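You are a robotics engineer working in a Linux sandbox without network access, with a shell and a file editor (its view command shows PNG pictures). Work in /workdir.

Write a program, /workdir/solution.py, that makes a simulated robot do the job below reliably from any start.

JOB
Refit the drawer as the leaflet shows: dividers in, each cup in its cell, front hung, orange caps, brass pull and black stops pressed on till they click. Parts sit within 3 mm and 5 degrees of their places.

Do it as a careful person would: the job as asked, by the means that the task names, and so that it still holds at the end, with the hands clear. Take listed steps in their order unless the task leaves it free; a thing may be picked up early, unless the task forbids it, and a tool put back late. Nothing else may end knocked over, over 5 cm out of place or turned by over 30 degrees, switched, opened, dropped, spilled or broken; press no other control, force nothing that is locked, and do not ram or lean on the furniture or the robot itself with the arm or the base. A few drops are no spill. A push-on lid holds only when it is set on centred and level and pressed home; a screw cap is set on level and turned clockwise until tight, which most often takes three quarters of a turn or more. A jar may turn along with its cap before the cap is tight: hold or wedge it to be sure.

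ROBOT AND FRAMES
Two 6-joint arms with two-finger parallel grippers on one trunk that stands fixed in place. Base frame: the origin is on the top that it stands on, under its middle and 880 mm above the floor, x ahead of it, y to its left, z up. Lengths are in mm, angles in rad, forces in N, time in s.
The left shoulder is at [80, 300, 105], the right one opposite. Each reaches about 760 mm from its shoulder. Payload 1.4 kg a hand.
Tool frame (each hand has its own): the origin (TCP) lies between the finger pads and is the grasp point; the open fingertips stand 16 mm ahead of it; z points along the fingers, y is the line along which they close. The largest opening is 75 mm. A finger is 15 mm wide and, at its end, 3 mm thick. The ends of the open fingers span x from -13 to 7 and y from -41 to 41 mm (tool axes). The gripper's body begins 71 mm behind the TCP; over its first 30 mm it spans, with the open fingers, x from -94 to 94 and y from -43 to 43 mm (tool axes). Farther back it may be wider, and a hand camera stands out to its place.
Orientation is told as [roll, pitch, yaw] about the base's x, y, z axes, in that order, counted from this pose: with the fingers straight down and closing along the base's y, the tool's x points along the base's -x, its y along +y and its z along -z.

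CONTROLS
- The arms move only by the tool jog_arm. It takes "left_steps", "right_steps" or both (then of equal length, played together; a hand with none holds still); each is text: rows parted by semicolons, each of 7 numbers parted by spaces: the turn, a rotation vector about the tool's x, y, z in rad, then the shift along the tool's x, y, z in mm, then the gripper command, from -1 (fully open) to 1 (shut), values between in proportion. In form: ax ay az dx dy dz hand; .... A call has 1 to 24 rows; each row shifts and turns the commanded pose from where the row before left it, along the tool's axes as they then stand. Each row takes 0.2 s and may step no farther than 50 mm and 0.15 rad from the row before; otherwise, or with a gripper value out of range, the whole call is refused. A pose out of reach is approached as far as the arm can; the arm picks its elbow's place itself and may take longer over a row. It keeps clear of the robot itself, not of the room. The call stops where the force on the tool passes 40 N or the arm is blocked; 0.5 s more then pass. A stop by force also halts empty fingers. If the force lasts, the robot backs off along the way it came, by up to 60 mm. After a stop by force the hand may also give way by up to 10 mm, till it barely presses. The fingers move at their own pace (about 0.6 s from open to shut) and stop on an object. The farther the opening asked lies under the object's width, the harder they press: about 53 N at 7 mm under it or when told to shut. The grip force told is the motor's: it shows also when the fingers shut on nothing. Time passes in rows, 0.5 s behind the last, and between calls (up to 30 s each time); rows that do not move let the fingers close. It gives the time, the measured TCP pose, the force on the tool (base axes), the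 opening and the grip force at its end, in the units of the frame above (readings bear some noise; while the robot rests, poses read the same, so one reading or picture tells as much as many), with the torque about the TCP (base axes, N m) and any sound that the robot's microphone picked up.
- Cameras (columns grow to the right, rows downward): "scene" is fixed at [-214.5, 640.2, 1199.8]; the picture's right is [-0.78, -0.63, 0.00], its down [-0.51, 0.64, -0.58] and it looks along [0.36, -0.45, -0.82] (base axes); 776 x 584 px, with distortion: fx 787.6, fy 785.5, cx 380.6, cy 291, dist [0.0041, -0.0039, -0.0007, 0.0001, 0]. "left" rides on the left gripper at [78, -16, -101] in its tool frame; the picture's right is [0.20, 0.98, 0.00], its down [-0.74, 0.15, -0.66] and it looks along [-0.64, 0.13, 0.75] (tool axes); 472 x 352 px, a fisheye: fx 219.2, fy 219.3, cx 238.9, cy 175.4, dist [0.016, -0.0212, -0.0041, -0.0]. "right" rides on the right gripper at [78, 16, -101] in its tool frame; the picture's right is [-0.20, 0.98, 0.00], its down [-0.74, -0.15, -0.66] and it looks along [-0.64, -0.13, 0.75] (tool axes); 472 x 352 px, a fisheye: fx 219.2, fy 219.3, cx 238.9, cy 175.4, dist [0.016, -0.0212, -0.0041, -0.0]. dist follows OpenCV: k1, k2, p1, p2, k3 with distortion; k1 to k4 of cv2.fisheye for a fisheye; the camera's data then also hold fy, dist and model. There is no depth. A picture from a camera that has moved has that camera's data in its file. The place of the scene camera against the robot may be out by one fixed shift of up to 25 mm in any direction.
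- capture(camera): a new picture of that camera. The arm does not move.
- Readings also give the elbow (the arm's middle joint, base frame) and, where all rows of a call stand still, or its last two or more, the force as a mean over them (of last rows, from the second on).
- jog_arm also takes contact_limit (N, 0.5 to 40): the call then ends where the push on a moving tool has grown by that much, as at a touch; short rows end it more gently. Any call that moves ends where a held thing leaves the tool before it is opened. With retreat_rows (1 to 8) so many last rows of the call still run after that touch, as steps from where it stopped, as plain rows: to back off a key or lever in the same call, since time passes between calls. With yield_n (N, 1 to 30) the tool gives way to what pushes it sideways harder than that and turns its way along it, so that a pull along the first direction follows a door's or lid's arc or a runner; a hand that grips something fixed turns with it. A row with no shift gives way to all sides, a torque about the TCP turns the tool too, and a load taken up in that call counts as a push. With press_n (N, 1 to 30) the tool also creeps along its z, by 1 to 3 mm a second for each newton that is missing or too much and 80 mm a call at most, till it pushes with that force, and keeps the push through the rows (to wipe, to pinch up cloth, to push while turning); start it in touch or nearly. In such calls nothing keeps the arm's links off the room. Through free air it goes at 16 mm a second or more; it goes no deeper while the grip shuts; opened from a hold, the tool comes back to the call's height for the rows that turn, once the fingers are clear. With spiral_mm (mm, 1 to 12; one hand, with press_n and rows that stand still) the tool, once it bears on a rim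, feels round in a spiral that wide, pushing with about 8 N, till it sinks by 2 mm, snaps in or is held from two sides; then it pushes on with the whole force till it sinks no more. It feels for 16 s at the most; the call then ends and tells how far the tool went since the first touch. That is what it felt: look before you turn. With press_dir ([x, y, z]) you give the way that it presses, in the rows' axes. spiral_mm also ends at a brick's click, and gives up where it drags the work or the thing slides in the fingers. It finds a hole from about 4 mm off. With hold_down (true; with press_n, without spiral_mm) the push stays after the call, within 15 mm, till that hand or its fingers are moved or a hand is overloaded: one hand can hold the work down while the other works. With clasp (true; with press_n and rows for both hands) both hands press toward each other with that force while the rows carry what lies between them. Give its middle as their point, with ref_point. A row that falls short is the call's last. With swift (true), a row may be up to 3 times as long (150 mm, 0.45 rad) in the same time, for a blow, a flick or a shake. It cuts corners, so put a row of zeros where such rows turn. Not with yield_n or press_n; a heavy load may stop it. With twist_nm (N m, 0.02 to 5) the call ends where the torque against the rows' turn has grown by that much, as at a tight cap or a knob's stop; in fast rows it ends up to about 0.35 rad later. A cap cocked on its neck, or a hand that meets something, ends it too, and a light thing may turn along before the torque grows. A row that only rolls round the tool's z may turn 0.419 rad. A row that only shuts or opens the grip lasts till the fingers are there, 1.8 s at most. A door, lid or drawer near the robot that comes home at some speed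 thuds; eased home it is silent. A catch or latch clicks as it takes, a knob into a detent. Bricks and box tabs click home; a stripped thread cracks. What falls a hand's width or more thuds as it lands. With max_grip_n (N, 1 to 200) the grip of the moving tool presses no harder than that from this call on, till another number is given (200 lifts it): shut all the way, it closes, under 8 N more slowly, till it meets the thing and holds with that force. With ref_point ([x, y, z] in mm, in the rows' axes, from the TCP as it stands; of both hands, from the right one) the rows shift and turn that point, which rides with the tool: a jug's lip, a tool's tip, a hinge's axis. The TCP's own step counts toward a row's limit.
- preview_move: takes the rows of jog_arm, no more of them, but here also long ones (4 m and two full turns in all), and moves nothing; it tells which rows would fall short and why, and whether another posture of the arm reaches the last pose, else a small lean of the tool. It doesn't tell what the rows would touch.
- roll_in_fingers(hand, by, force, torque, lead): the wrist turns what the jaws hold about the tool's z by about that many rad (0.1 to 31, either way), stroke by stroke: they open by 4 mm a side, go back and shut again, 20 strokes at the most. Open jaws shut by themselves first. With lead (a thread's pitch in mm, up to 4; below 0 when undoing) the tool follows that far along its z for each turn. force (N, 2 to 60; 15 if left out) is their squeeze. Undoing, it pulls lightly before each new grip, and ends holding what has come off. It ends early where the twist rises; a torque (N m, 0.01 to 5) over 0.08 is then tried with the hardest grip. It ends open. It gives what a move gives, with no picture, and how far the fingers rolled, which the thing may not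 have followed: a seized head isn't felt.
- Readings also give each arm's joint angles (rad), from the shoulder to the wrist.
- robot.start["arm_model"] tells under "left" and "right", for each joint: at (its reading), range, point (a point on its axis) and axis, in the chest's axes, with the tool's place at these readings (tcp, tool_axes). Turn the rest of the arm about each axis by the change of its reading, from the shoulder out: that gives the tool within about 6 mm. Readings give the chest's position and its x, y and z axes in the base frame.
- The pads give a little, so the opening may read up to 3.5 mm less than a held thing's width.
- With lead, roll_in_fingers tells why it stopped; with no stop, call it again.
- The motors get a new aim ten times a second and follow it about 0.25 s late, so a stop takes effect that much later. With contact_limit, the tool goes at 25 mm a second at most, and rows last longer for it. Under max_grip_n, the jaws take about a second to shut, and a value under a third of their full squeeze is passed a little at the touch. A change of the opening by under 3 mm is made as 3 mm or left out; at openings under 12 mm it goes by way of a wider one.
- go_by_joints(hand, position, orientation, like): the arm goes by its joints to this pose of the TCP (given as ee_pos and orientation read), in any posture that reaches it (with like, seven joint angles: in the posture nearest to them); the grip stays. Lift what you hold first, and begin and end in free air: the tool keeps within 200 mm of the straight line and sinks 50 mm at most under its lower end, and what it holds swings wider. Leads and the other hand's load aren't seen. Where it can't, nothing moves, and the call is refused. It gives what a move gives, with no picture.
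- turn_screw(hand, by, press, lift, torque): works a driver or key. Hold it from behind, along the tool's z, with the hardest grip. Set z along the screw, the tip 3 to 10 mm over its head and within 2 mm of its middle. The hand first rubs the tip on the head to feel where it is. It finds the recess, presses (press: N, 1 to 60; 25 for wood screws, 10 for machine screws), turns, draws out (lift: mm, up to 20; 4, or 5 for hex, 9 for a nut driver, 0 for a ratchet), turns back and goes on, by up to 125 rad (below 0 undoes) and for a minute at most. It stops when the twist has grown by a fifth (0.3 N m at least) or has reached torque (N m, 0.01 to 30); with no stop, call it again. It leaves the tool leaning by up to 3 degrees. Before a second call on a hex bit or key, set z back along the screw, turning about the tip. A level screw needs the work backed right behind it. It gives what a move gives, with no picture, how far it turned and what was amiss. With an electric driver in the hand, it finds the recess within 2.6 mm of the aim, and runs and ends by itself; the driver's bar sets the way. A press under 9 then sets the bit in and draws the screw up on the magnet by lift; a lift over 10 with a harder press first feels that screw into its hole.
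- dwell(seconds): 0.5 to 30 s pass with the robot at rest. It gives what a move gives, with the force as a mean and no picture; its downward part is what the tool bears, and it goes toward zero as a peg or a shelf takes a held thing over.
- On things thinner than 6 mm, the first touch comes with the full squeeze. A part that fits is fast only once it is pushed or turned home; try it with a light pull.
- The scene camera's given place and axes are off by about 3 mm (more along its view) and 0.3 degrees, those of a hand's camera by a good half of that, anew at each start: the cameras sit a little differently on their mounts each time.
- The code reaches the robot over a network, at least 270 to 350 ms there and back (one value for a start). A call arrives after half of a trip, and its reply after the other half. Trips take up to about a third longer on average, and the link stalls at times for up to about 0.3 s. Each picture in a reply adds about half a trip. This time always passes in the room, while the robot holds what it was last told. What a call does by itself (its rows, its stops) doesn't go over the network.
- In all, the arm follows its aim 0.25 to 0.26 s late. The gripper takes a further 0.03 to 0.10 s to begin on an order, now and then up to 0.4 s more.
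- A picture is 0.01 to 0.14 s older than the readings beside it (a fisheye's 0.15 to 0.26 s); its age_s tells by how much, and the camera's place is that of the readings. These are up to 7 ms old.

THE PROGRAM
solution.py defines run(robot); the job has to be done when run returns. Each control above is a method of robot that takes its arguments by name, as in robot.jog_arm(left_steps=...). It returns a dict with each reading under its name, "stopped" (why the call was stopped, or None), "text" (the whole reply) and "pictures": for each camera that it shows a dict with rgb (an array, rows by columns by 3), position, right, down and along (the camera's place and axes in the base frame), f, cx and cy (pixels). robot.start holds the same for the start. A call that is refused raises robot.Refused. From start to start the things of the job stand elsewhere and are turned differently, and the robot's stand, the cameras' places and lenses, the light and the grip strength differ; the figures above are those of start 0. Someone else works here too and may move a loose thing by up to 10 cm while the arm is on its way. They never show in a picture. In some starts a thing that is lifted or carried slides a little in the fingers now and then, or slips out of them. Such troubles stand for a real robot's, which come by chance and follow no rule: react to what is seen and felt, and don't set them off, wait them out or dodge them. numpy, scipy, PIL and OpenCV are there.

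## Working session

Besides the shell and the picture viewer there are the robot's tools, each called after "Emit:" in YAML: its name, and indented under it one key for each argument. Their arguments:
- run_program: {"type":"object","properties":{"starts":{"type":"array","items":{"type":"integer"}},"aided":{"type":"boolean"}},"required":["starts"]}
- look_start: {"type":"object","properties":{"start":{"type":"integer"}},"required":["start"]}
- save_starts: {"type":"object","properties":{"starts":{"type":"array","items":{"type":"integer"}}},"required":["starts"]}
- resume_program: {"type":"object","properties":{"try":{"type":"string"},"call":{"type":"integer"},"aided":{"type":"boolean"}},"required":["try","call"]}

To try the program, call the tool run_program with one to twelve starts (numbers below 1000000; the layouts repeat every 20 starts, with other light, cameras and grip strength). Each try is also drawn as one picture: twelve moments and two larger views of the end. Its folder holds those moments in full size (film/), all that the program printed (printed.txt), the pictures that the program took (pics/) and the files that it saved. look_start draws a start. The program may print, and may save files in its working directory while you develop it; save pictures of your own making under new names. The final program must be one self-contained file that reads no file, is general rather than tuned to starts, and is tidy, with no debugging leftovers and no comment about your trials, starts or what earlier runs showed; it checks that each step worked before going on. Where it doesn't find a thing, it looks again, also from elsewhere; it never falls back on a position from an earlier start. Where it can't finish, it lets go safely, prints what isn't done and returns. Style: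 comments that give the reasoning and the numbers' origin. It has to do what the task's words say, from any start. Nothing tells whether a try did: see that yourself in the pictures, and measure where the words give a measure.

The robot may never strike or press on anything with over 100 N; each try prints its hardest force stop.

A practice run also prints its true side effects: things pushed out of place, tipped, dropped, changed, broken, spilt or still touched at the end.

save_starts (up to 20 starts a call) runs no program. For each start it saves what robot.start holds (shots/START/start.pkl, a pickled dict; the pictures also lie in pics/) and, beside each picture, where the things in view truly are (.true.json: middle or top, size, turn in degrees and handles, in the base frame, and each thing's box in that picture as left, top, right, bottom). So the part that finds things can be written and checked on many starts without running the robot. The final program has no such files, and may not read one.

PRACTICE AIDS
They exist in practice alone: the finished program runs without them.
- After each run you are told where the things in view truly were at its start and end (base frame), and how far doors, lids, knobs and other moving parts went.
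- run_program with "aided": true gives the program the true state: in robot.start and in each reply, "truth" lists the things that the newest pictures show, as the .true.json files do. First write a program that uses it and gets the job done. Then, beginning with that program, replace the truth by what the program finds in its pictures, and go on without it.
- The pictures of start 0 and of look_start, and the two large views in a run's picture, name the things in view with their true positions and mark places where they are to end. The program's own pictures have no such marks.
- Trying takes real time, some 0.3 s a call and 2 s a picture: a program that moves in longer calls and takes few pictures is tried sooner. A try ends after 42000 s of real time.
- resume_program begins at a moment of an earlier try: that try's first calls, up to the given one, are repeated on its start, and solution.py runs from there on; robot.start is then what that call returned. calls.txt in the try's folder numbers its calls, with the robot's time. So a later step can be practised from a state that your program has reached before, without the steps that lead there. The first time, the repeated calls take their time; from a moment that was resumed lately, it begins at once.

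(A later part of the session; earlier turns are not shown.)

View /workdir/v/sc0.png

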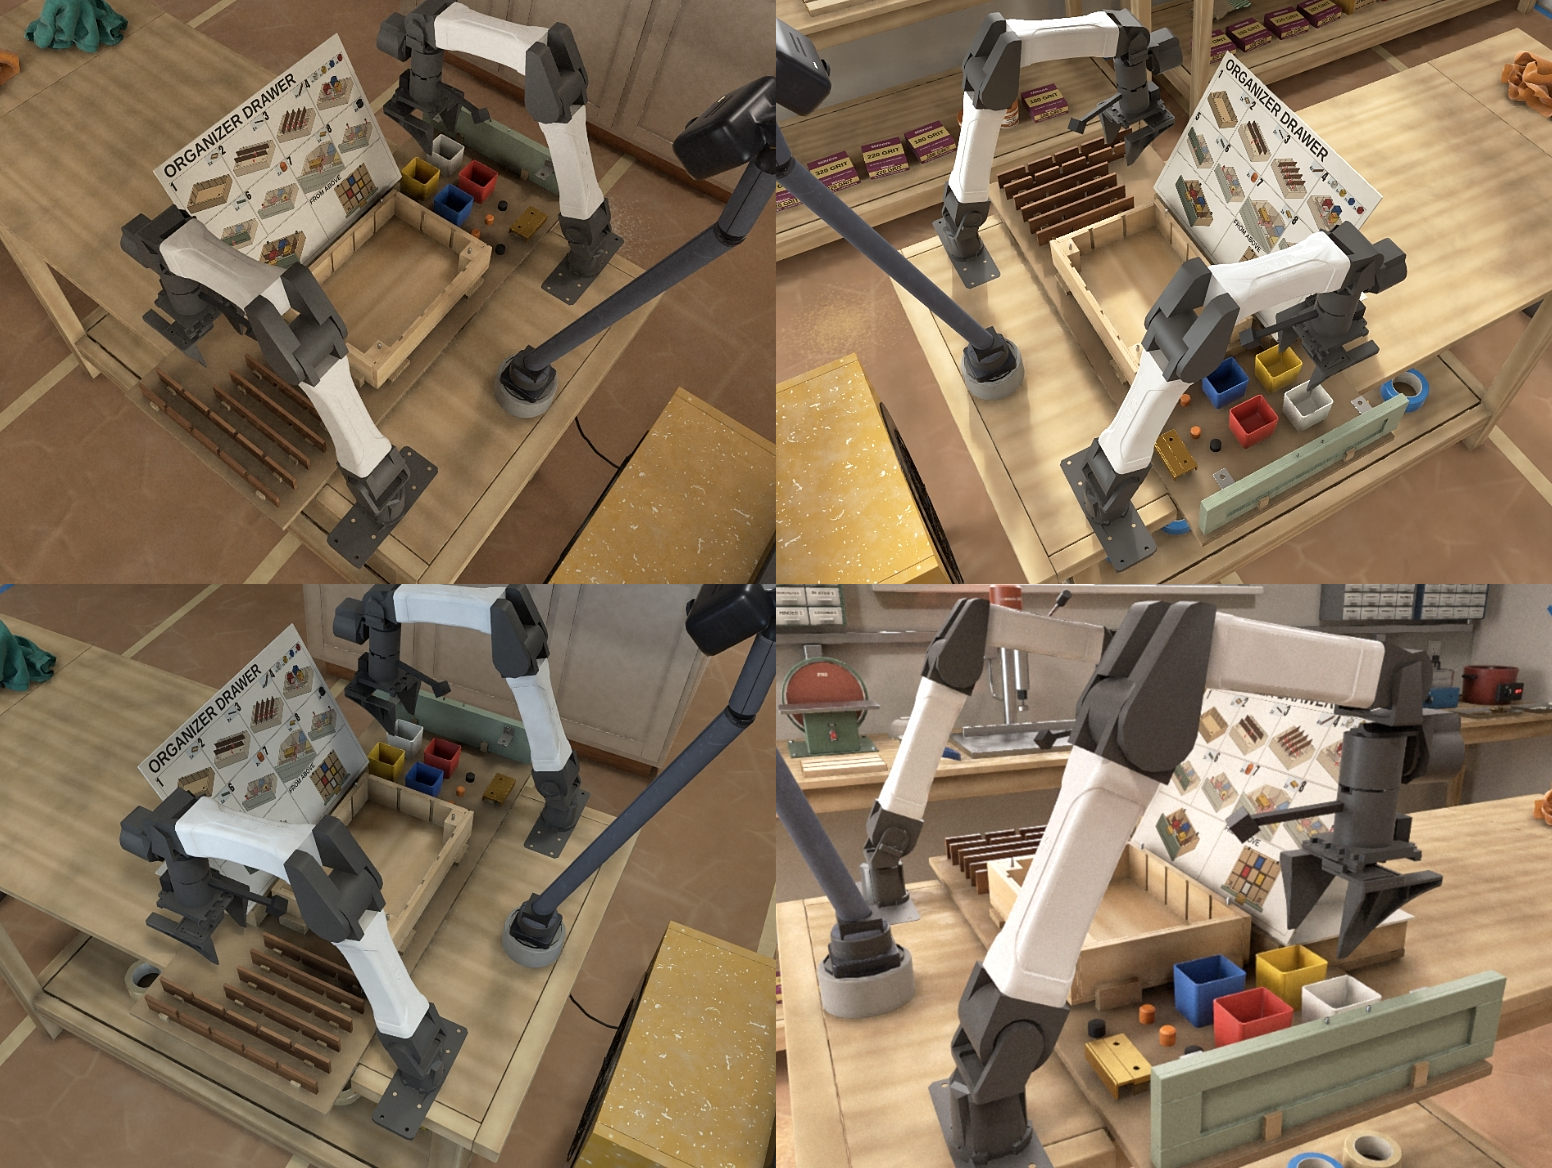

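View /workdir/v/sc8.png

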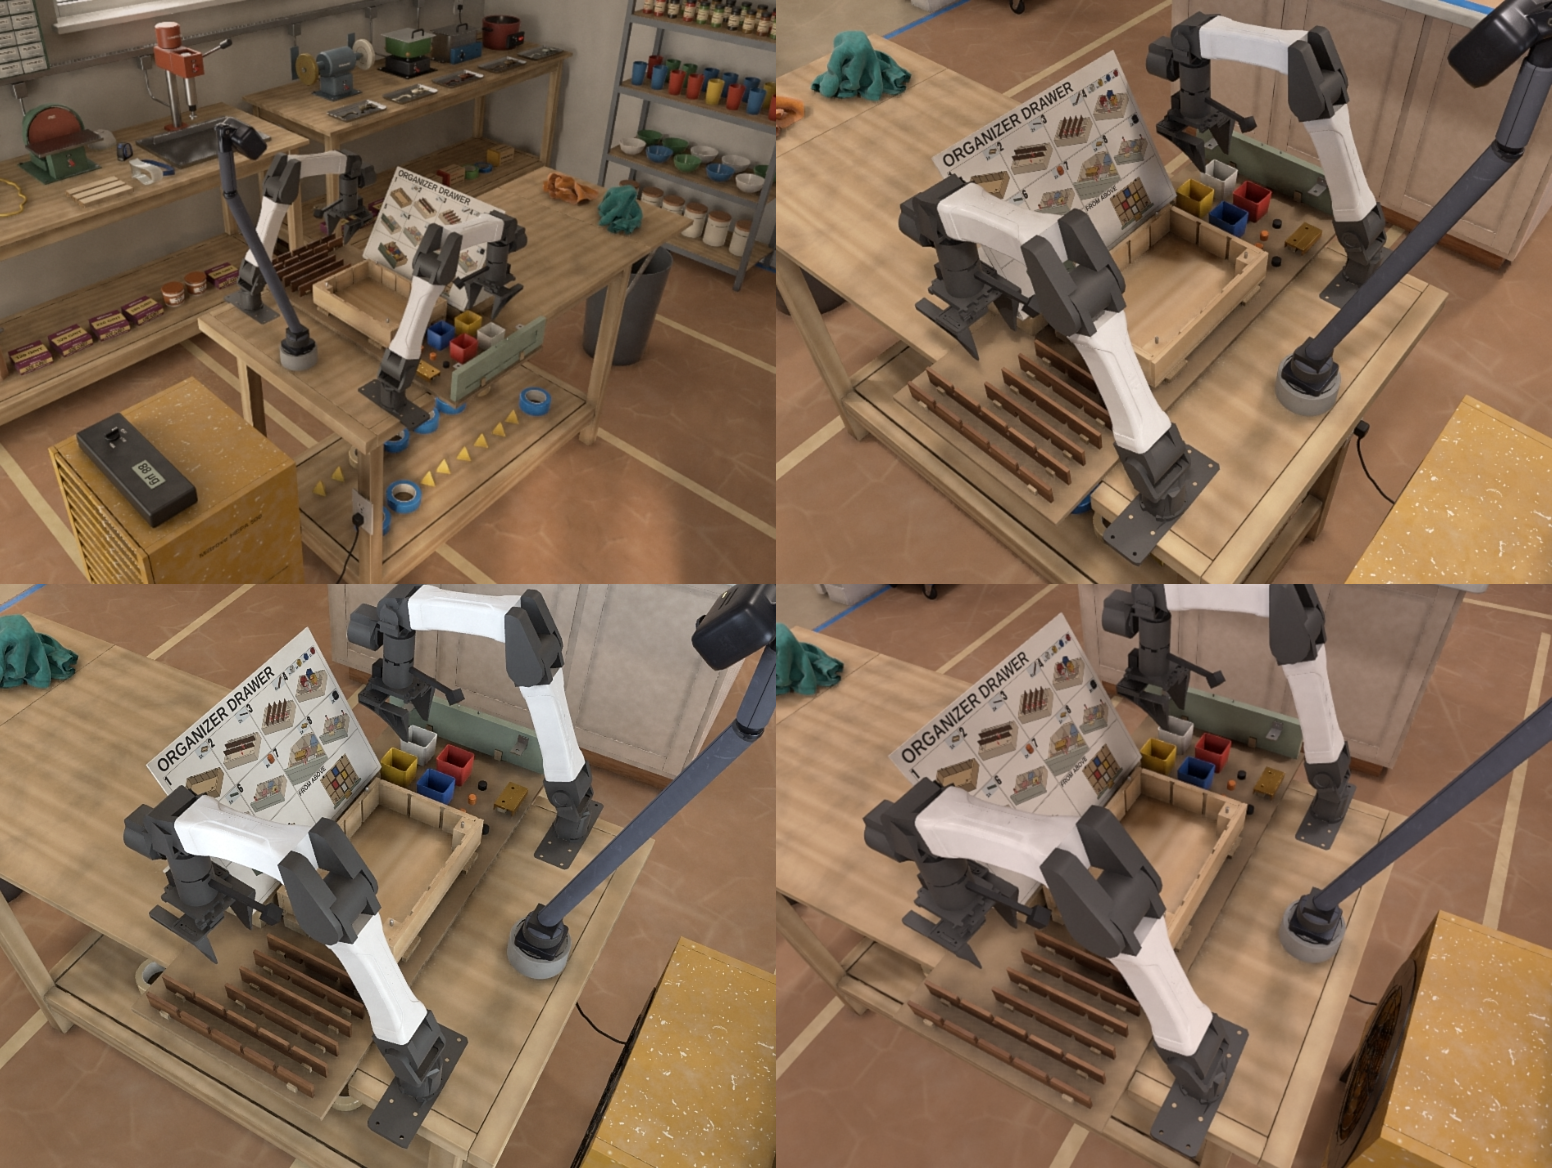

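```bash
cd /workdir; mkdir -p dev; cat > solution.py <<'EOF'
import numpy as np, pickle
from scipy.spatial.transform import Rotation as Rot
R0=np.diag([-1.,1,-1])
def Rof(o): return Rot.from_euler('xyz',o).as_matrix()@R0
def rows_to(p0,Ra,p1,Rb,g,step=40,rs=0.12):
    rv=Rot.from_matrix(Ra.T@Rb).as_rotvec()
    n=int(max(1,np.ceil(np.linalg.norm(p1-p0)/step),np.ceil(np.linalg.norm(rv)/rs)))
    out=[];R=Ra
    for i in range(n):
        d=R.T@(p1-p0)/n
        out.append(list(rv/n)+list(d)+[g]); R=R@Rot.from_rotvec(rv/n).as_matrix()
    return out
def txt(rows): return '; '.join(' '.join('%.4f'%v for v in r) for r in rows)
def run(robot):
    st={'r':robot.start}
    log=[]
    def go(h,p,o,g=-1):
        r=st['r']
        rows=rows_to(np.array(r[h+'_ee_pos']),Rof(r[h+'_orientation']),np.array(p,float),Rof(o),g)
        while rows:
            r=robot.jog_arm(**{h+'_steps':txt(rows[:24])}); rows=rows[24:]
        st['r']=r
        print(h,p,o,'->',r[h+'_ee_pos'],r[h+'_orientation'],r['stopped'],list(r['pictures']),r[h+'_contact_force'],r[h+'_joint angles'])
        return r
    def snap(h):
        r=robot.capture(camera=h); log.append((h,r)); return r
    r=go('left',[380,294,200],[0,0,0]); print(r['text'])
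    r=snap('left'); print(r['text'])
    go('left',[330,294,130],[0,0,0]); snap('left')
    go('left',[300,294,130],[0,0.5,0]); snap('left')
    go('left',[300,200,200],[0,0,0]); snap('left')
    go('left',[330,0,250],[0,0,0]); snap('left')
    go('left',[380,60,200],[0,-0.3,0]); snap('left')
    go('left',[380,-60,200],[0,-0.3,0]); snap('left')
    go('left',[380,-80,130],[0,0,0]); snap('left')
    go('left',[380,70,130],[0,0,0]); snap('left')
    go('left',[280,0,150],[0,0,0]); snap('left')
    go('left',[250,0,150],[0,0.4,0]); snap('left')
    go('left',[300,0,150],[0,0,-1.57]); snap('left')
    go('left',[300,0,200],[0,0,0]);
    go('left',[330,300,200],[0,0,0]);
    go('right',[330,-294,200],[0,0,0]); snap('right')
    go('right',[230,-260,120],[0,0,0]); snap('right')
    go('right',[230,-260,120],[0,0.5,0]); snap('right')
    go('right',[330,-300,160],[0,0,-1.57]); snap('right')
    go('right',[250,-300,130],[0,0,-1.57]); snap('right')
    go('right',[250,-300,200],[0,0,0]);
    snap('scene')
    pickle.dump(log,open('log.pkl','wb'))
EOF
```

```text
(no output)
```

Emit:
run_program:
  starts: [1]
  aided: true

```text
start 1: the program ran to its end; ended at 40 s after 38 calls; force stops 0; side effects: none; picture: runs/003_start1/film.png
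truly, at the start (base frame, mm): long divider middle [330.0, 408.0, 34.0], turned 0.0 degrees; long divider middle [330.0, 371.0, 34.0], turned 0.0 degrees; short divider middle [285.0, 334.0, 34.0], turned 0.0 degrees; short divider middle [285.0, 297.0, 34.0], turned 0.0 degrees; short divider middle [285.0, 260.0, 34.0], turned 0.0 degrees; short divider middle [285.0, 223.0, 34.0], turned 0.0 degrees; sage drawer front panel middle [340.0, -393.0, 62.0], turned 0.0 degrees; red insert cup middle [315.0, -309.0, 42.0], turned -90.0 degrees; blue insert cup middle [315.0, -227.0, 42.0], turned -90.0 degrees; yellow insert cup middle [407.0, -244.0, 42.0], turned -90.0 degrees; white insert cup middle [407.0, -326.0, 42.0], turned -90.0 degrees; brass edge pull middle [183.0, -292.0, 30.0], turned -90.0 degrees; locking cap middle [250.0, -213.0, 24.0], turned -90.0 degrees; rubber stop middle [250.0, -306.0, 23.0], turned -90.0 degrees; locking cap middle [234.0, -272.0, 24.0], turned -141.0 degrees; drawer work board middle [385.0, 0.0, 31.0], turned -90.0 degrees
truly, at the end (base frame, mm): long divider middle [330.0, 408.0, 34.0], turned 0.0 degrees; long divider middle [330.0, 371.0, 34.0], turned 0.0 degrees; short divider middle [285.0, 334.0, 34.0], turned 0.0 degrees; short divider middle [285.0, 297.0, 34.0], turned 0.0 degrees; short divider middle [285.0, 260.0, 34.0], turned 0.0 degrees; short divider middle [285.0, 223.0, 34.0], turned 0.0 degrees; sage drawer front panel middle [340.0, -393.0, 62.0], turned 0.0 degrees; red insert cup middle [315.0, -309.0, 42.0], turned -90.0 degrees; blue insert cup middle [315.0, -227.0, 42.0], turned -90.0 degrees; yellow insert cup middle [407.0, -244.0, 42.0], turned -90.0 degrees; white insert cup middle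 [407.0, -326.0, 42.0], turned -90.0 degrees; brass edge pull middle [183.0, -292.0, 30.0], turned -90.0 degrees; locking cap middle [250.0, -213.0, 24.0], turned -90.0 degrees; rubber stop middle [250.0, -306.0, 23.0], turned -90.0 degrees; locking cap middle [234.0, -272.0, 24.0], turned -141.0 degrees; rubber stop middle [193.0, -213.0, 23.0], turned -90.0 degrees
7, 0.0, 1.541, 1.522, 1.564, 0.052]
left [330, 0, 250] [0, 0, 0] -> [312.9, 273.0, 134.3] [0.009, 0.182, -0.002] None [] [0.0, 0.3, -1.9] [0.087, 0.264, 0.0, 1.538, 1.524, 1.564, 0.086]
left [380, 60, 200] [0, -0.3, 0] -> [372.4, 60.1, 211.6] [-0.025, -0.319, -0.017] None [] [-2.6, 1.6, -1.6] [0.663, 0.463, 0.0, 0.883, 1.524, 1.74, 0.618]
left [380, -60, 200] [0, -0.3, 0] -> [375.2, 59.2, 212.4] [-0.019, -0.335, 0.002] None [] [-4.0, 3.4, -3.6] [0.667, 0.469, 0.0, 0.869, 1.524, 1.761, 0.639]
left [380, -80, 130] [0, 0, 0] -> [376.5, 53.7, 205.1] [-0.012, -0.321, 0.004] None [] [-2.2, 3.3, -2.4] [0.674, 0.497, 0.0, 0.857, 1.527, 1.761, 0.651]
left [380, 70, 130] [0, 0, 0] -> [379.1, 63.3, 150.1] [0.001, -0.101, 0.016] None [] [0.6, -0.3, 1.1] [0.599, 0.611, 0.0, 0.908, 1.541, 1.63, 0.613]
left [280, 0, 150] [0, 0, 0] -> [284.0, -1.2, 136.7] [-0.003, 0.021, -0.023] None [] [3.0, -3.6, 1.4] [0.838, 0.553, 0.0, 1.075, 1.525, 1.553, 0.815]
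left [250, 0, 150] [0, 0.4, 0] -> [283.3, -1.5, 136.5] [-0.002, 0.021, -0.016] None [] [4.3, -4.7, 1.9] [0.84, 0.552, 0.0, 1.079, 1.525, 1.553, 0.824]
left [300, 0, 150] [0, 0, -1.57] -> [283.1, 2.0, 136.6] [-0.003, 0.021, -0.105] None [] [1.6, -1.7, 1.2] [0.841, 0.552, 0.0, 1.077, 1.525, 1.553, 0.737]
left [300, 0, 200] [0, 0, 0] -> [283.1, 2.3, 136.8] [-0.003, 0.021, -0.113] None [] [0.5, -0.6, -0.8] [0.841, 0.552, 0.0, 1.077, 1.527, 1.553, 0.728]
left [330, 300, 200] [0, 0, 0] -> [318.0, 186.3, 175.3] [-0.018, -0.017, -0.035] None [] [2.5, -1.1, 1.4] [0.36, 0.195, 0.0, 1.407, 1.518, 1.56, 0.323]
right [330, -294, 200] [0, 0, 0] -> [365.4, -293.6, 169.8] [0.012, -0.032, -0.004] None [] [2.5, 0.5, 1.6] [0.012, 0.29, 0.0, 1.309, 1.511, 1.559, 0.014]
right [230, -260, 120] [0, 0, 0] -> [217.0, -263.5, 125.6] [0.002, 0.052, 0.019] None [] [0.6, 0.2, 1.4] [0.176, -0.213, 0.0, 2.023, 1.382, 1.562, 0.157]
right [230, -260, 120] [0, 0.5, 0] -> [227.4, -259.5, 114.8] [-0.025, 0.351, -0.021] None [] [-2.2, 0.2, -1.3] [0.157, 0.099, 0.0, 1.881, 1.511, 1.532, 0.169]
right [330, -300, 160] [0, 0, -1.57] -> [323.7, -295.2, 154.4] [-0.057, 0.04, -1.52] None [] [0.0, 1.3, -1.8] [-0.162, 0.049, 0.0, 1.669, 1.489, 1.543, 1.356]
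right [250, -300, 130] [0, 0, -1.57] -> [255.6, -296.3, 137.7] [0.019, -0.003, -1.606] None [] [0.1, 0.8, 1.4] [-0.204, -0.298, 0.0, 2.026, 1.393, 1.571, 1.401]
right [250, -300, 200] [0, 0, 0] -> [252.7, -301.8, 180.4] [0.004, -0.036, -0.337] None [] [-2.2, 0.1, -2.3] [-0.065, -0.152, 0.0, 1.738, 1.52, 1.578, 0.272]
```

```bash
cd /workdir; ls -R runs/003_start1 | head -80; cat runs/003_start1/printed.txt | cut -c1-420 | head -70; head -c 1500 runs/003_start1/calls.txt
```

```text
runs/003_start1:
calls.txt
film
film.png
log.pkl
pics
printed.txt
solution.py

runs/003_start1/film:
00_0s.png
01_5s.png
02_11s.png
03_11s.png
04_16s.png
05_21s.png
06_26s.png
07_34s.png
08_40s.png
09_40s.png
10_40s.png
11_40s.png

runs/003_start1/pics:
000_left.json
000_left.png
000_right.json
000_right.png
000_scene.json
000_scene.png
002_left.json
002_left.png
004_left.json
004_left.png
007_left.json
007_left.png
009_left.json
009_left.png
011_left.json
011_left.png
014_left.json
014_left.png
016_left.json
016_left.png
018_left.json
018_left.png
021_left.json
021_left.png
023_left.json
023_left.png
025_left.json
025_left.png
028_left.json
028_left.png
032_right.json
032_right.png
035_right.json
035_right.png
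037_right.json
037_right.png
040_right.json
040_right.png
042_right.json
042_right.png
045_scene.json
045_scene.png
left [380, 294, 200] [0, 0, 0] -> [391.6, 293.3, 145.9] [-0.009, 0.014, -0.002] None [] [-1.2, 0.5, -1.9] [0.014, 0.431, 0.0, 1.218, 1.506, 1.562, 0.012]
clock: 1.1
left_ee_pos: [391.6, 293.3, 145.9]
left_orientation: [-0.009, 0.014, -0.002]
left_contact_force: [-1.2, 0.5, -1.9]
left_torque: [-0.02, -0.06, -0.03]
left_opening: 74.9
left_grip_force: 0.1
left_joint angles: [0.014, 0.431, 0.0, 1.218, 1.506, 1.562, 0.012]
left_elbow: [189.9, 298.0, 344.8]
left hand out of reach, approached as far as the arm can: row 2 (row 2: joint 4 at its end (1 is at the shoulder); short by 16.0 mm and 0.0 rad)
right_ee_pos: [398.1, -293.7, 124.4]
right_orientation: [0.012, 0.011, -0.004]
right_contact_force: [-0.7, 0.3, -0.3]
right_torque: [0.0, 0.02, 0.02]
right_opening: 74.9
right_grip_force: 0.0
right_joint angles: [0.01, 0.443, 0.0, 1.285, 1.422, 1.559, 0.014]
right_elbow: [193.0, -298.9, 344.0]
left joints allow a turn about the tool's z of: [2.094, -2.094]
chest position: [-0.2, 0.1, 104.9]
chest axes: [[1.0, 0.0, 0.0], [0.0, 1.0, 0.0], [0.0, 0.0, 1.0]]
taken
left [330, 294, 130] [0, 0, 0] -> [324.3, 294.3, 141.4] [-0.007, 0.026, -0.002] None [] [2.3, 0.3, 0.7] [0.014, 0.164, 0.0, 1.588, 1.415, 1.564, 0.012]
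left [300, 294, 130] [0, 0.5, 0] -> [314.4, 294.8, 132.1] [-0.002, 0.188, 0.002] None [] [-2.9, 0.3, -1.2] [0.014, 0.269, 0.0, 1.539, 1.52, 1.566, 0.016]
left [300, 200, 200] [0, 0, 0] -> [312.8, 281.3, 132.4] [0.004, 0.191, -0.009] None [] [0.4, 0.8, -2.3] [0.061, 0.267, 0.0, 1.541, 1.522, 1.564, 0.052]
left [330, 0, 250] [0, 0, 0] -> [312.9, 273.0, 134.3] [0.009, 0.182, -0.002] None [] [0.0, 0.3, -1.9] [0.087, 0.264, 0.0, 1.538, 1.524, 1.564, 0.086]
left [380, 60, 200] [0, -0.3, 0] -> [372.4, 60.1, 211.6] [-0.025, -0.319, -0.017] None [] [-2.6, 1.6, -1.6] [0.663, 0.463, 0.0, 0.883, 1.524, 1.74, 0.618]
left [380, -60, 200] [0, -0.3, 0] -> [375.2, 59.2, 212.4] [-0.019, -0.335, 0.002] None [] [-4.0, 3.4, -3.6] [0.667, 0.469, 0.0, 0.869, 1.524, 1.761, 0.639]
left [380, -80, 130] [0, 0, 0] -> [376.5, 53.7, 205.1] [-0.012, -0.321, 0.004] None [] [-2.2, 3.3, -2.4] [0.674, 0.497, 0.0, 0.857, 1.527, 1.761, 0.651]
left [380, 70, 130] [0, 0, 0] -> [379.1, 63.3, 150.1] [0.001, -0.101, 0.016] None [] [0.6, -0.3, 1.1] [0.599, 0.611, 0.0, 0.908, 1.541, 1.63, 0.613]
left [280, 0, 150] [0, 0, 0] -> [284.0, -1.2, 136.7] [-0.003, 0.021, -0.023] None [] [3.0, -3.6, 1.4] [0.838, 0.553, 0.0, 1.075, 1.525, 1.553, 0.815]
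left [250, 0, 150] [0, 0.4, 0] -> [283.3, -1.5, 136.5] [-0.002, 0.021, -0.016] None [] [4.3, -4.7, 1.9] [0.84, 0.552, 0.0, 1.079, 1.525, 1.553, 0.824]
left [300, 0, 150] [0, 0, -1.57] -> [283.1, 2.0, 136.6] [-0.003, 0.021, -0.105] None [] [1.6, -1.7, 1.2] [0.841, 0.552, 0.0, 1.077, 1.525, 1.553, 0.737]
left [300, 0, 200] [0, 0, 0] -> [283.1, 2.3, 136.8] [-0.003, 0.021, -0.113] None [] [0.5, -0.6, -0.8] [0.841, 0.552, 0.0, 1.077, 1.527, 1.553, 0.728]
left [330, 300, 200] [0, 0, 0] -> [318.0, 186.3, 175.3] [-0.018, -0.017, -0.035] None [] [2.5, -1.1, 1.4] [0.36, 0.195, 0.0, 1.407, 1.518, 1.56, 0.323]
right [330, -294, 200] [0, 0, 0] -> [365.4, -293.6, 169.8] [0.012, -0.032, -0.004] None [] [2.5, 0.5, 1.6] [0.012, 0.29, 0.0, 1.309, 1.511, 1.559, 0.014]
right [230, -260, 120] [0, 0, 0] -> [217.0, -263.5, 125.6] [0.002, 0.052, 0.019] None [] [0.6, 0.2, 1.4] [0.176, -0.213, 0.0, 2.023, 1.382, 1.562, 0.157]
right [230, -260, 120] [0, 0.5, 0] -> [227.4, -259.5, 114.8] [-0.025, 0.351, -0.021] None [] [-2.2, 0.2, -1.3] [0.157, 0.099, 0.0, 1.881, 1.511, 1.532, 0.169]
right [330, -300, 160] [0, 0, -1.57] -> [323.7, -295.2, 154.4] [-0.057, 0.04, -1.52] None [] [0.0, 1.3, -1.8] [-0.162, 0.049, 0.0, 1.669, 1.489, 1.543, 1.356]
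right [250, -300, 130] [0, 0, -1.57] -> [255.6, -296.3, 137.7] [0.019, -0.003, -1.606] None [] [0.1, 0.8, 1.4] [-0.204, -0.298, 0.0, 2.026, 1.393, 1.571, 1.401]
right [250, -300, 200] [0, 0, 0] -> [252.7, -301.8, 180.4] [0.004, -0.036, -0.337] None [] [-2.2, 0.1, -2.3] [-0.065, -0.152, 0.0, 1.738, 1.52, 1.578, 0.272]
1 1.1 s jog_arm
2 1.4 s capture
3 2.8 s jog_arm
4 3.3 s capture
5 5.1 s jog_arm
6 5.4 s capture
7 6.6 s jog_arm
8 6.9 s capture
9 8.1 s jog_arm
10 8.4 s capture
11 10.6 s jog_arm
12 11.0 s capture
13 12.2 s jog_arm
14 12.5 s capture
15 13.7 s jog_arm
16 14.1 s capture
17 15.7 s jog_arm
18 16.0 s capture
19 17.8 s jog_arm
20 18.1 s capture
21 19.3 s jog_arm
22 19.7 s capture
23 21.1 s jog_arm
24 21.5 s capture
25 22.7 s jog_arm
26 24.7 s jog_arm
27 25.9 s jog_arm
28 26.3 s capture
29 28.1 s jog_arm
30 28.4 s capture
31 30.2 s jog_arm
32 30.6 s capture
33 34.4 s jog_arm
34 34.7 s capture
35 36.1 s jog_arm
36 36.4 s capture
37 39.8 s jog_arm
38 40.1 s capture
```

```bash
cd /workdir; cat > dev/mont.py <<'EOF'
import sys, cv2, numpy as np
# usage: mont.py out cols scale files...
out,cols,sc=sys.argv[1],int(sys.argv[2]),float(sys.argv[3])
ims=[]
for f in sys.argv[4:]:
    im=cv2.imread(f)
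    if 'left' in f or 'right' in f: im=im[::-1,::-1]
    im=cv2.resize(im,None,fx=sc,fy=sc,interpolation=cv2.INTER_CUBIC if sc>1 else cv2.INTER_AREA)
    im=np.ascontiguousarray(im)
    cv2.putText(im,f.split('/')[-1],(5,15),0,0.5,(0,255,255),1)
    ims.append(im)
h=max(i.shape[0] for i in ims); w=max(i.shape[1] for i in ims)
rows=(len(ims)+cols-1)//cols
M=np.zeros((rows*h,cols*w,3),np.uint8)
for k,i in enumerate(ims): M[k//cols*h:k//cols*h+i.shape[0],k%cols*w:k%cols*w+i.shape[1]]=i
cv2.imwrite(out,M)
EOF
P=runs/003_start1/pics; python3 dev/mont.py v/a.png 2 1.7 $P/014_left.png $P/021_left.png $P/023_left.png $P/009_left.png;  python3 dev/mont.py v/b.png 2 1.7 $P/035_right.png $P/037_right.png $P/040_right.png $P/042_right.png
```

```text
(no output)
```

View /workdir/v/a.png

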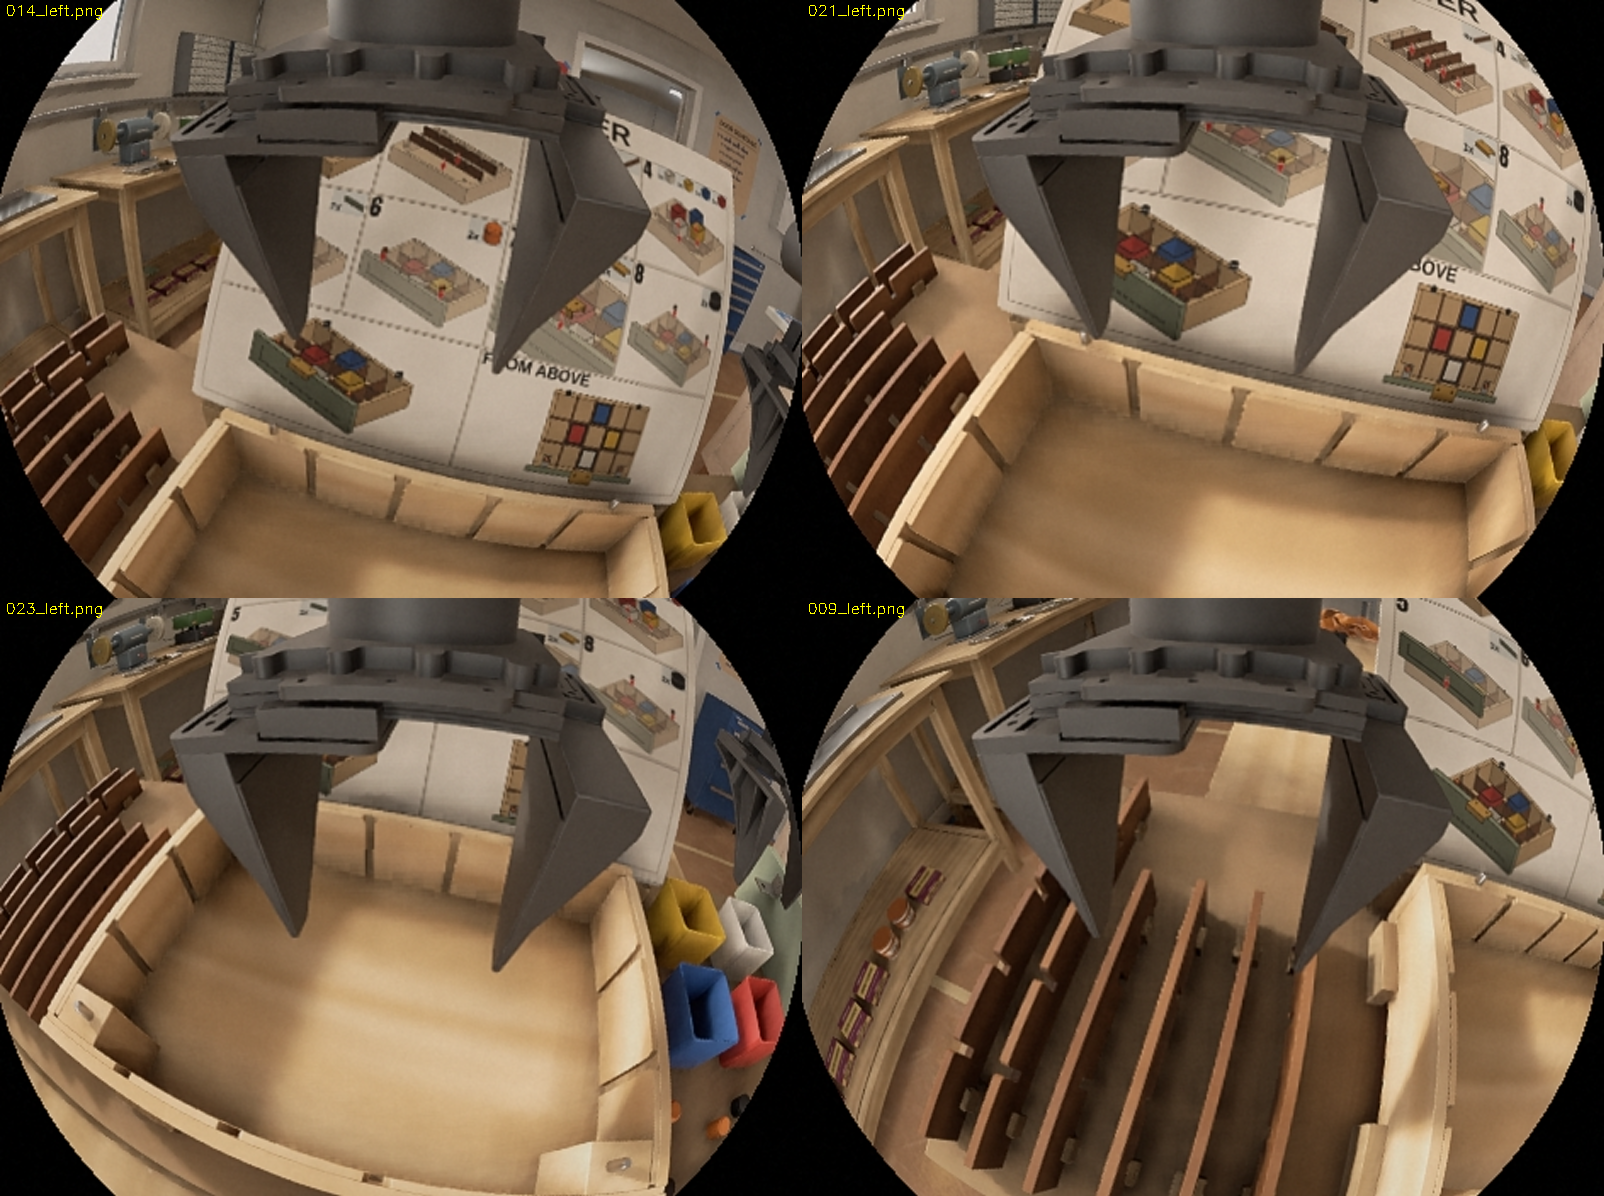

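View /workdir/v/b.png

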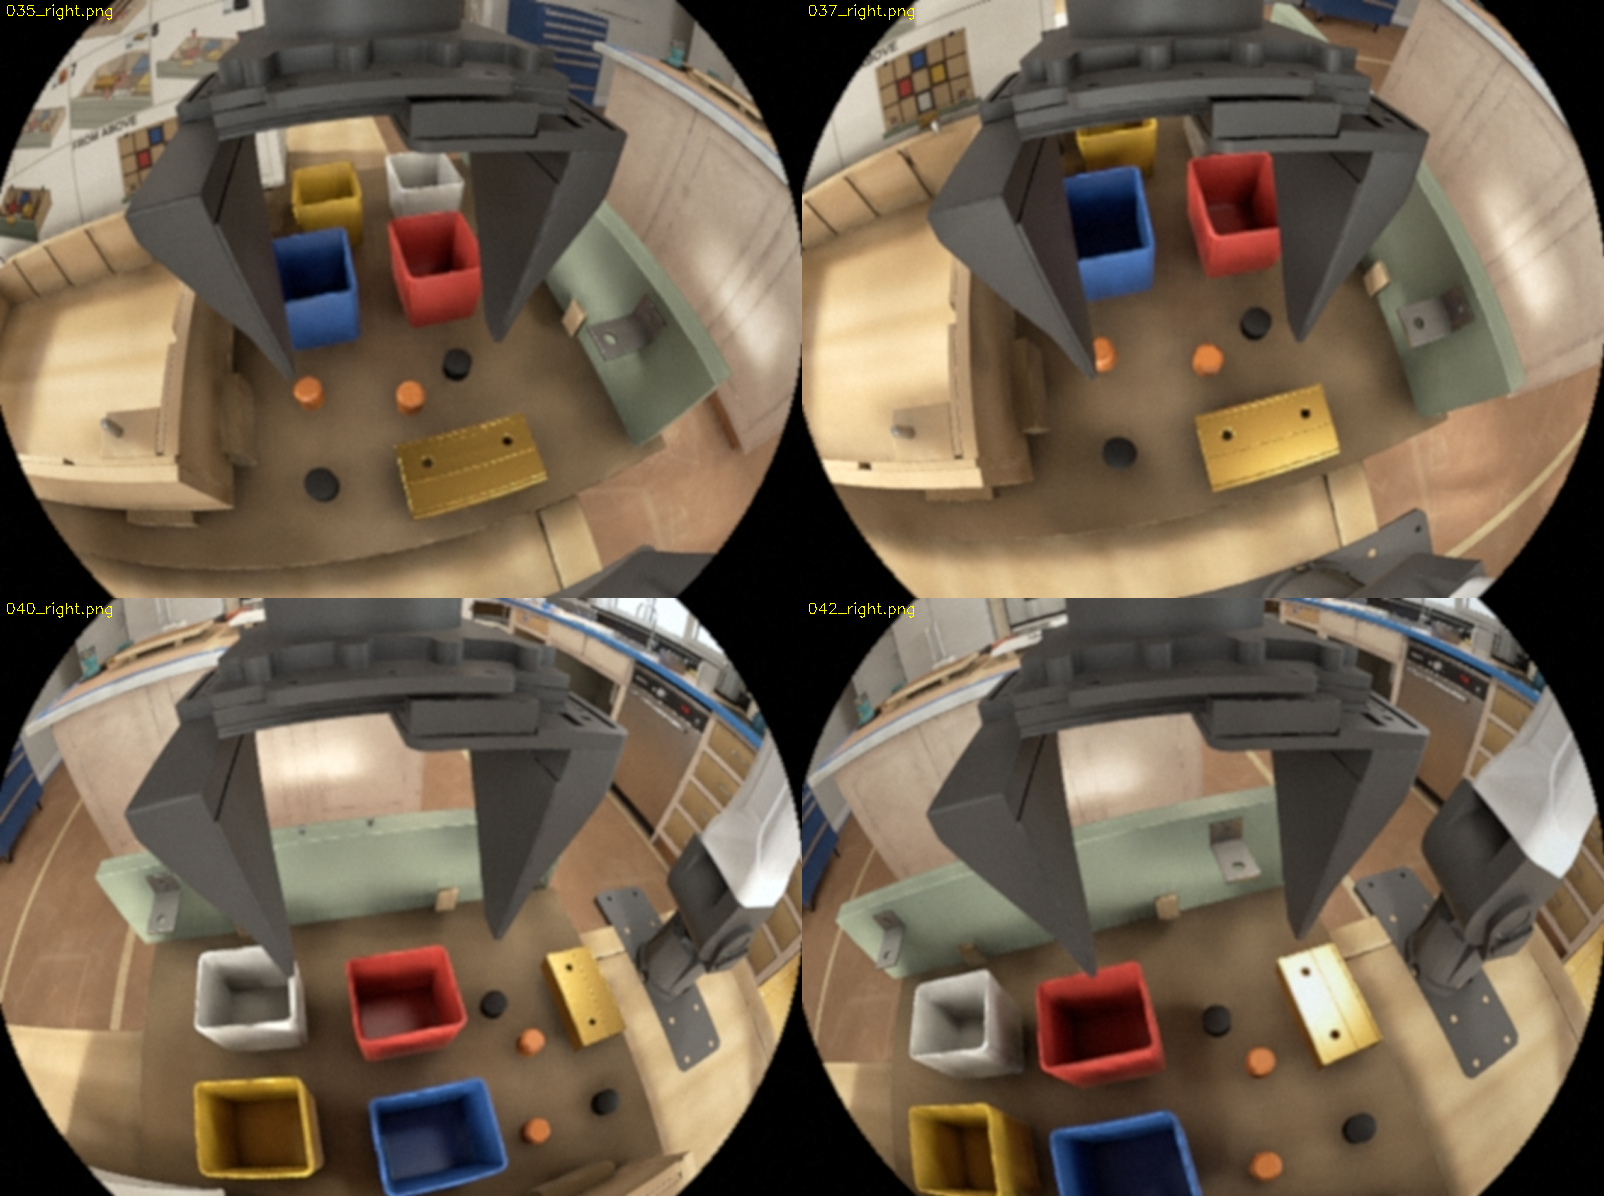

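```bash
cd /workdir; cat > dev/cam.py <<'EOF'
import numpy as np, cv2, json, pickle
class Cam:
    def __init__(s,d):
        s.p=np.array(d['position'],float); R=np.array([d['right'],d['down'],d['along']],float).T
        u,_,vt=np.linalg.svd(R); s.R=u@vt
        s.fx=d['f']; s.fy=d.get('fy',d['f']); s.cx=d['cx']; s.cy=d['cy']; s.k=np.array(d.get('dist',[0]*5),float); s.fish=d.get('model')=='fisheye'
        s.rgb=d.get('rgb')
    def projc(s,c):
        if s.fish:
            r=np.hypot(c[...,0],c[...,1])+1e-12; t=np.arctan2(r,c[...,2]); t2=t*t; k=s.k
            d=t*(1+t2*(k[0]+t2*(k[1]+t2*(k[2]+t2*k[3]))))/r
            return np.stack([s.fx*d*c[...,0]+s.cx,s.fy*d*c[...,1]+s.cy],-1)
        x=c[...,0]/c[...,2]; y=c[...,1]/c[...,2]; r2=x*x+y*y; k=s.k
        q=1+r2*(k[0]+r2*(k[1]+r2*k[4]))
        return np.stack([s.fx*(x*q+2*k[2]*x*y+k[3]*(r2+2*x*x))+s.cx,s.fy*(y*q+k[2]*(r2+2*y*y)+2*k[3]*x*y)+s.cy],-1)
    def proj(s,P): return s.projc((np.asarray(P,float)-s.p)@s.R)
    def rayc(s,uv):
        uv=np.asarray(uv,float); x=(uv[...,0]-s.cx)/s.fx; y=(uv[...,1]-s.cy)/s.fy
        if s.fish:
            d=np.hypot(x,y)+1e-12; t=d.copy(); k=s.k
            for _ in range(12):
                t2=t*t; t=d/(1+t2*(k[0]+t2*(k[1]+t2*(k[2]+t2*k[3]))))
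            return np.stack([np.sin(t)*x/d,np.sin(t)*y/d,np.cos(t)],-1)
        v=np.stack([x,y,np.ones_like(x)],-1)
        for _ in range(5):
            e=uv-s.projc(v); v=v+np.stack([e[...,0]/s.fx,e[...,1]/s.fy,0*x],-1)
        return v/np.linalg.norm(v,axis=-1,keepdims=True)
    def ray(s,uv): return s.rayc(uv)@s.R.T
    def hit(s,uv,z,ax=2):
        d=s.ray(uv); return s.p+d*((z-s.p[ax])/d[...,ax])[...,None]
    def warp(s,o,a,b,w,h,img=None):
        j,i=np.meshgrid(np.arange(w),np.arange(h))
        uv=s.proj(np.array(o)+j[...,None]*np.array(a)+i[...,None]*np.array(b)).astype(np.float32)
        return cv2.remap(s.rgb if img is None else img,uv[...,0],uv[...,1],cv2.INTER_CUBIC)
def load(f):
    d=json.load(open(f[:-4]+'.json')); d['rgb']=cv2.imread(f)[...,::-1].copy(); return Cam(d)
def tri(obs):
    A=np.zeros((3,3));b=np.zeros(3)
    for c,uv in obs:
        d=c.ray(np.array(uv,float)); M=np.eye(3)-np.outer(d,d); A+=M; b+=M@c.p
    return np.linalg.solve(A,b)
def save(f,im): cv2.imwrite(f,np.ascontiguousarray(im[...,::-1]) if im.ndim==3 else im)
EOF
cat > dev/leaf.py <<'EOF'
from cam import *
c0=load('shots/0/pics/000_scene.png'); c1=load('shots/1/pics/000_scene.png')
TL=tri([(c0,(153,167)),(c1,(451,51))]); TR=tri([(c0,(337,34)),(c1,(607,193))]); print(TL,TR)
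print(c0.hit((402,177),-183,1), c1.hit((378,194),183,1))
BR=c0.hit((402,177),-183,1)
T=(TL+TR)/2; B=BR.copy(); B[1]=0; T[1]=0
d=(B-T); L=np.linalg.norm(d); d/=L; print(L,d)
ims=[]
for s in range(20):
    c=load(f'shots/{s}/pics/000_scene.png')
    ims.append(c.warp(T+[0,-40,0]+d*(L-110),[0,-.5,0],d*.5,300,230))
save('v/a.png',np.vstack([np.hstack(ims[i:i+5]) for i in range(0,20,5)]))
save('v/b.png',load('shots/16/pics/000_scene.png').warp(T+[0,195,0]-d*10,[0,-.3,0],d*.3,1300,1000))
EOF
PYTHONPATH=dev python3 dev/leaf.py
```

```text
Traceback (most recent call last):
  File "/workdir/dev/leaf.py", line 1, in <module>
    from cam import *
  File "/workdir/dev/cam.py", line 1, in <module>
    import numpy as np, cv2, json, pickle
ModuleNotFoundError: No module named 'cv2'
```

View /workdir/v/a.png

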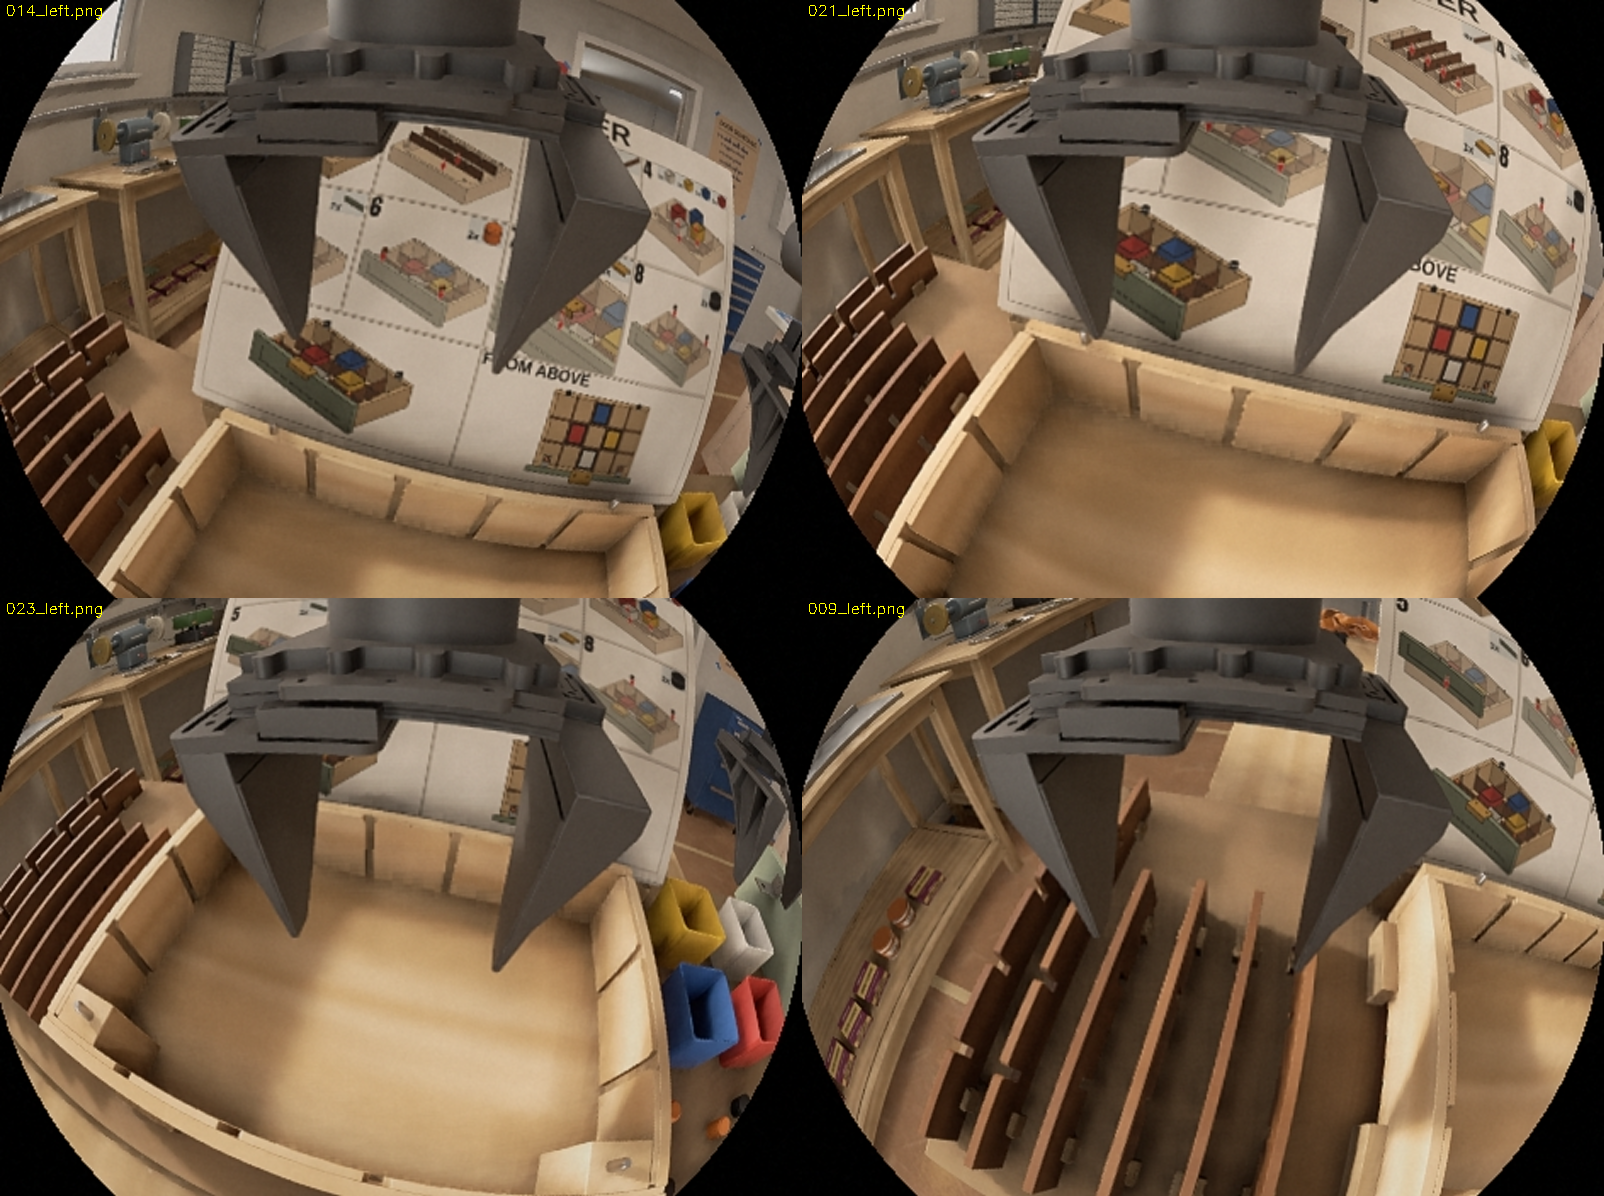

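```bash
cd /workdir; echo $PYTHONPATH; python3 dev/leaf.py; which gcc cc g++; python3 -c "import matplotlib" ; python3 -c "import mujoco"
```

```text
[572.06866167 202.65018871 337.17617854] [ 571.08868355 -214.55735666  339.74420925]
[ 397.81421089 -183.          123.43609667] [408.78409965 183.          76.46736858]
276.4587682491552 [-0.62853663  0.         -0.77777999]which: no gcc in (/usr/local/sbin:/usr/local/bin:/usr/sbin:/usr/bin:/sbin:/bin)
which: no cc in (/usr/local/sbin:/usr/local/bin:/usr/sbin:/usr/bin:/sbin:/bin)
which: no g++ in (/usr/local/sbin:/usr/local/bin:/usr/sbin:/usr/bin:/sbin:/bin)
Traceback (most recent call last):
  File "<string>", line 1, in <module>
    import matplotlib
ModuleNotFoundError: No module named 'matplotlib'
```

```bash
cd /workdir; sed -i 's/-183,1/-211,1/g; s/183,1))/205,1))/' dev/leaf.py; sed -i 's/(378,194)/(378,194)/' dev/leaf.py; python3 dev/leaf.py; python3 -c "
import cv2
a=cv2.imread('v/a.png'); cv2.imwrite('v/a.png',cv2.resize(a,None,fx=.8,fy=.8,interpolation=cv2.INTER_AREA))"
```

```text
[572.06866167 202.65018871 337.17617854] [ 571.08868355 -214.55735666  339.74420925]
[ 418.64122487 -211.           86.82507955] [420.97366714 205.          52.01353263]
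294.46577677435386 [-0.51937257  0.         -0.85454791]
```

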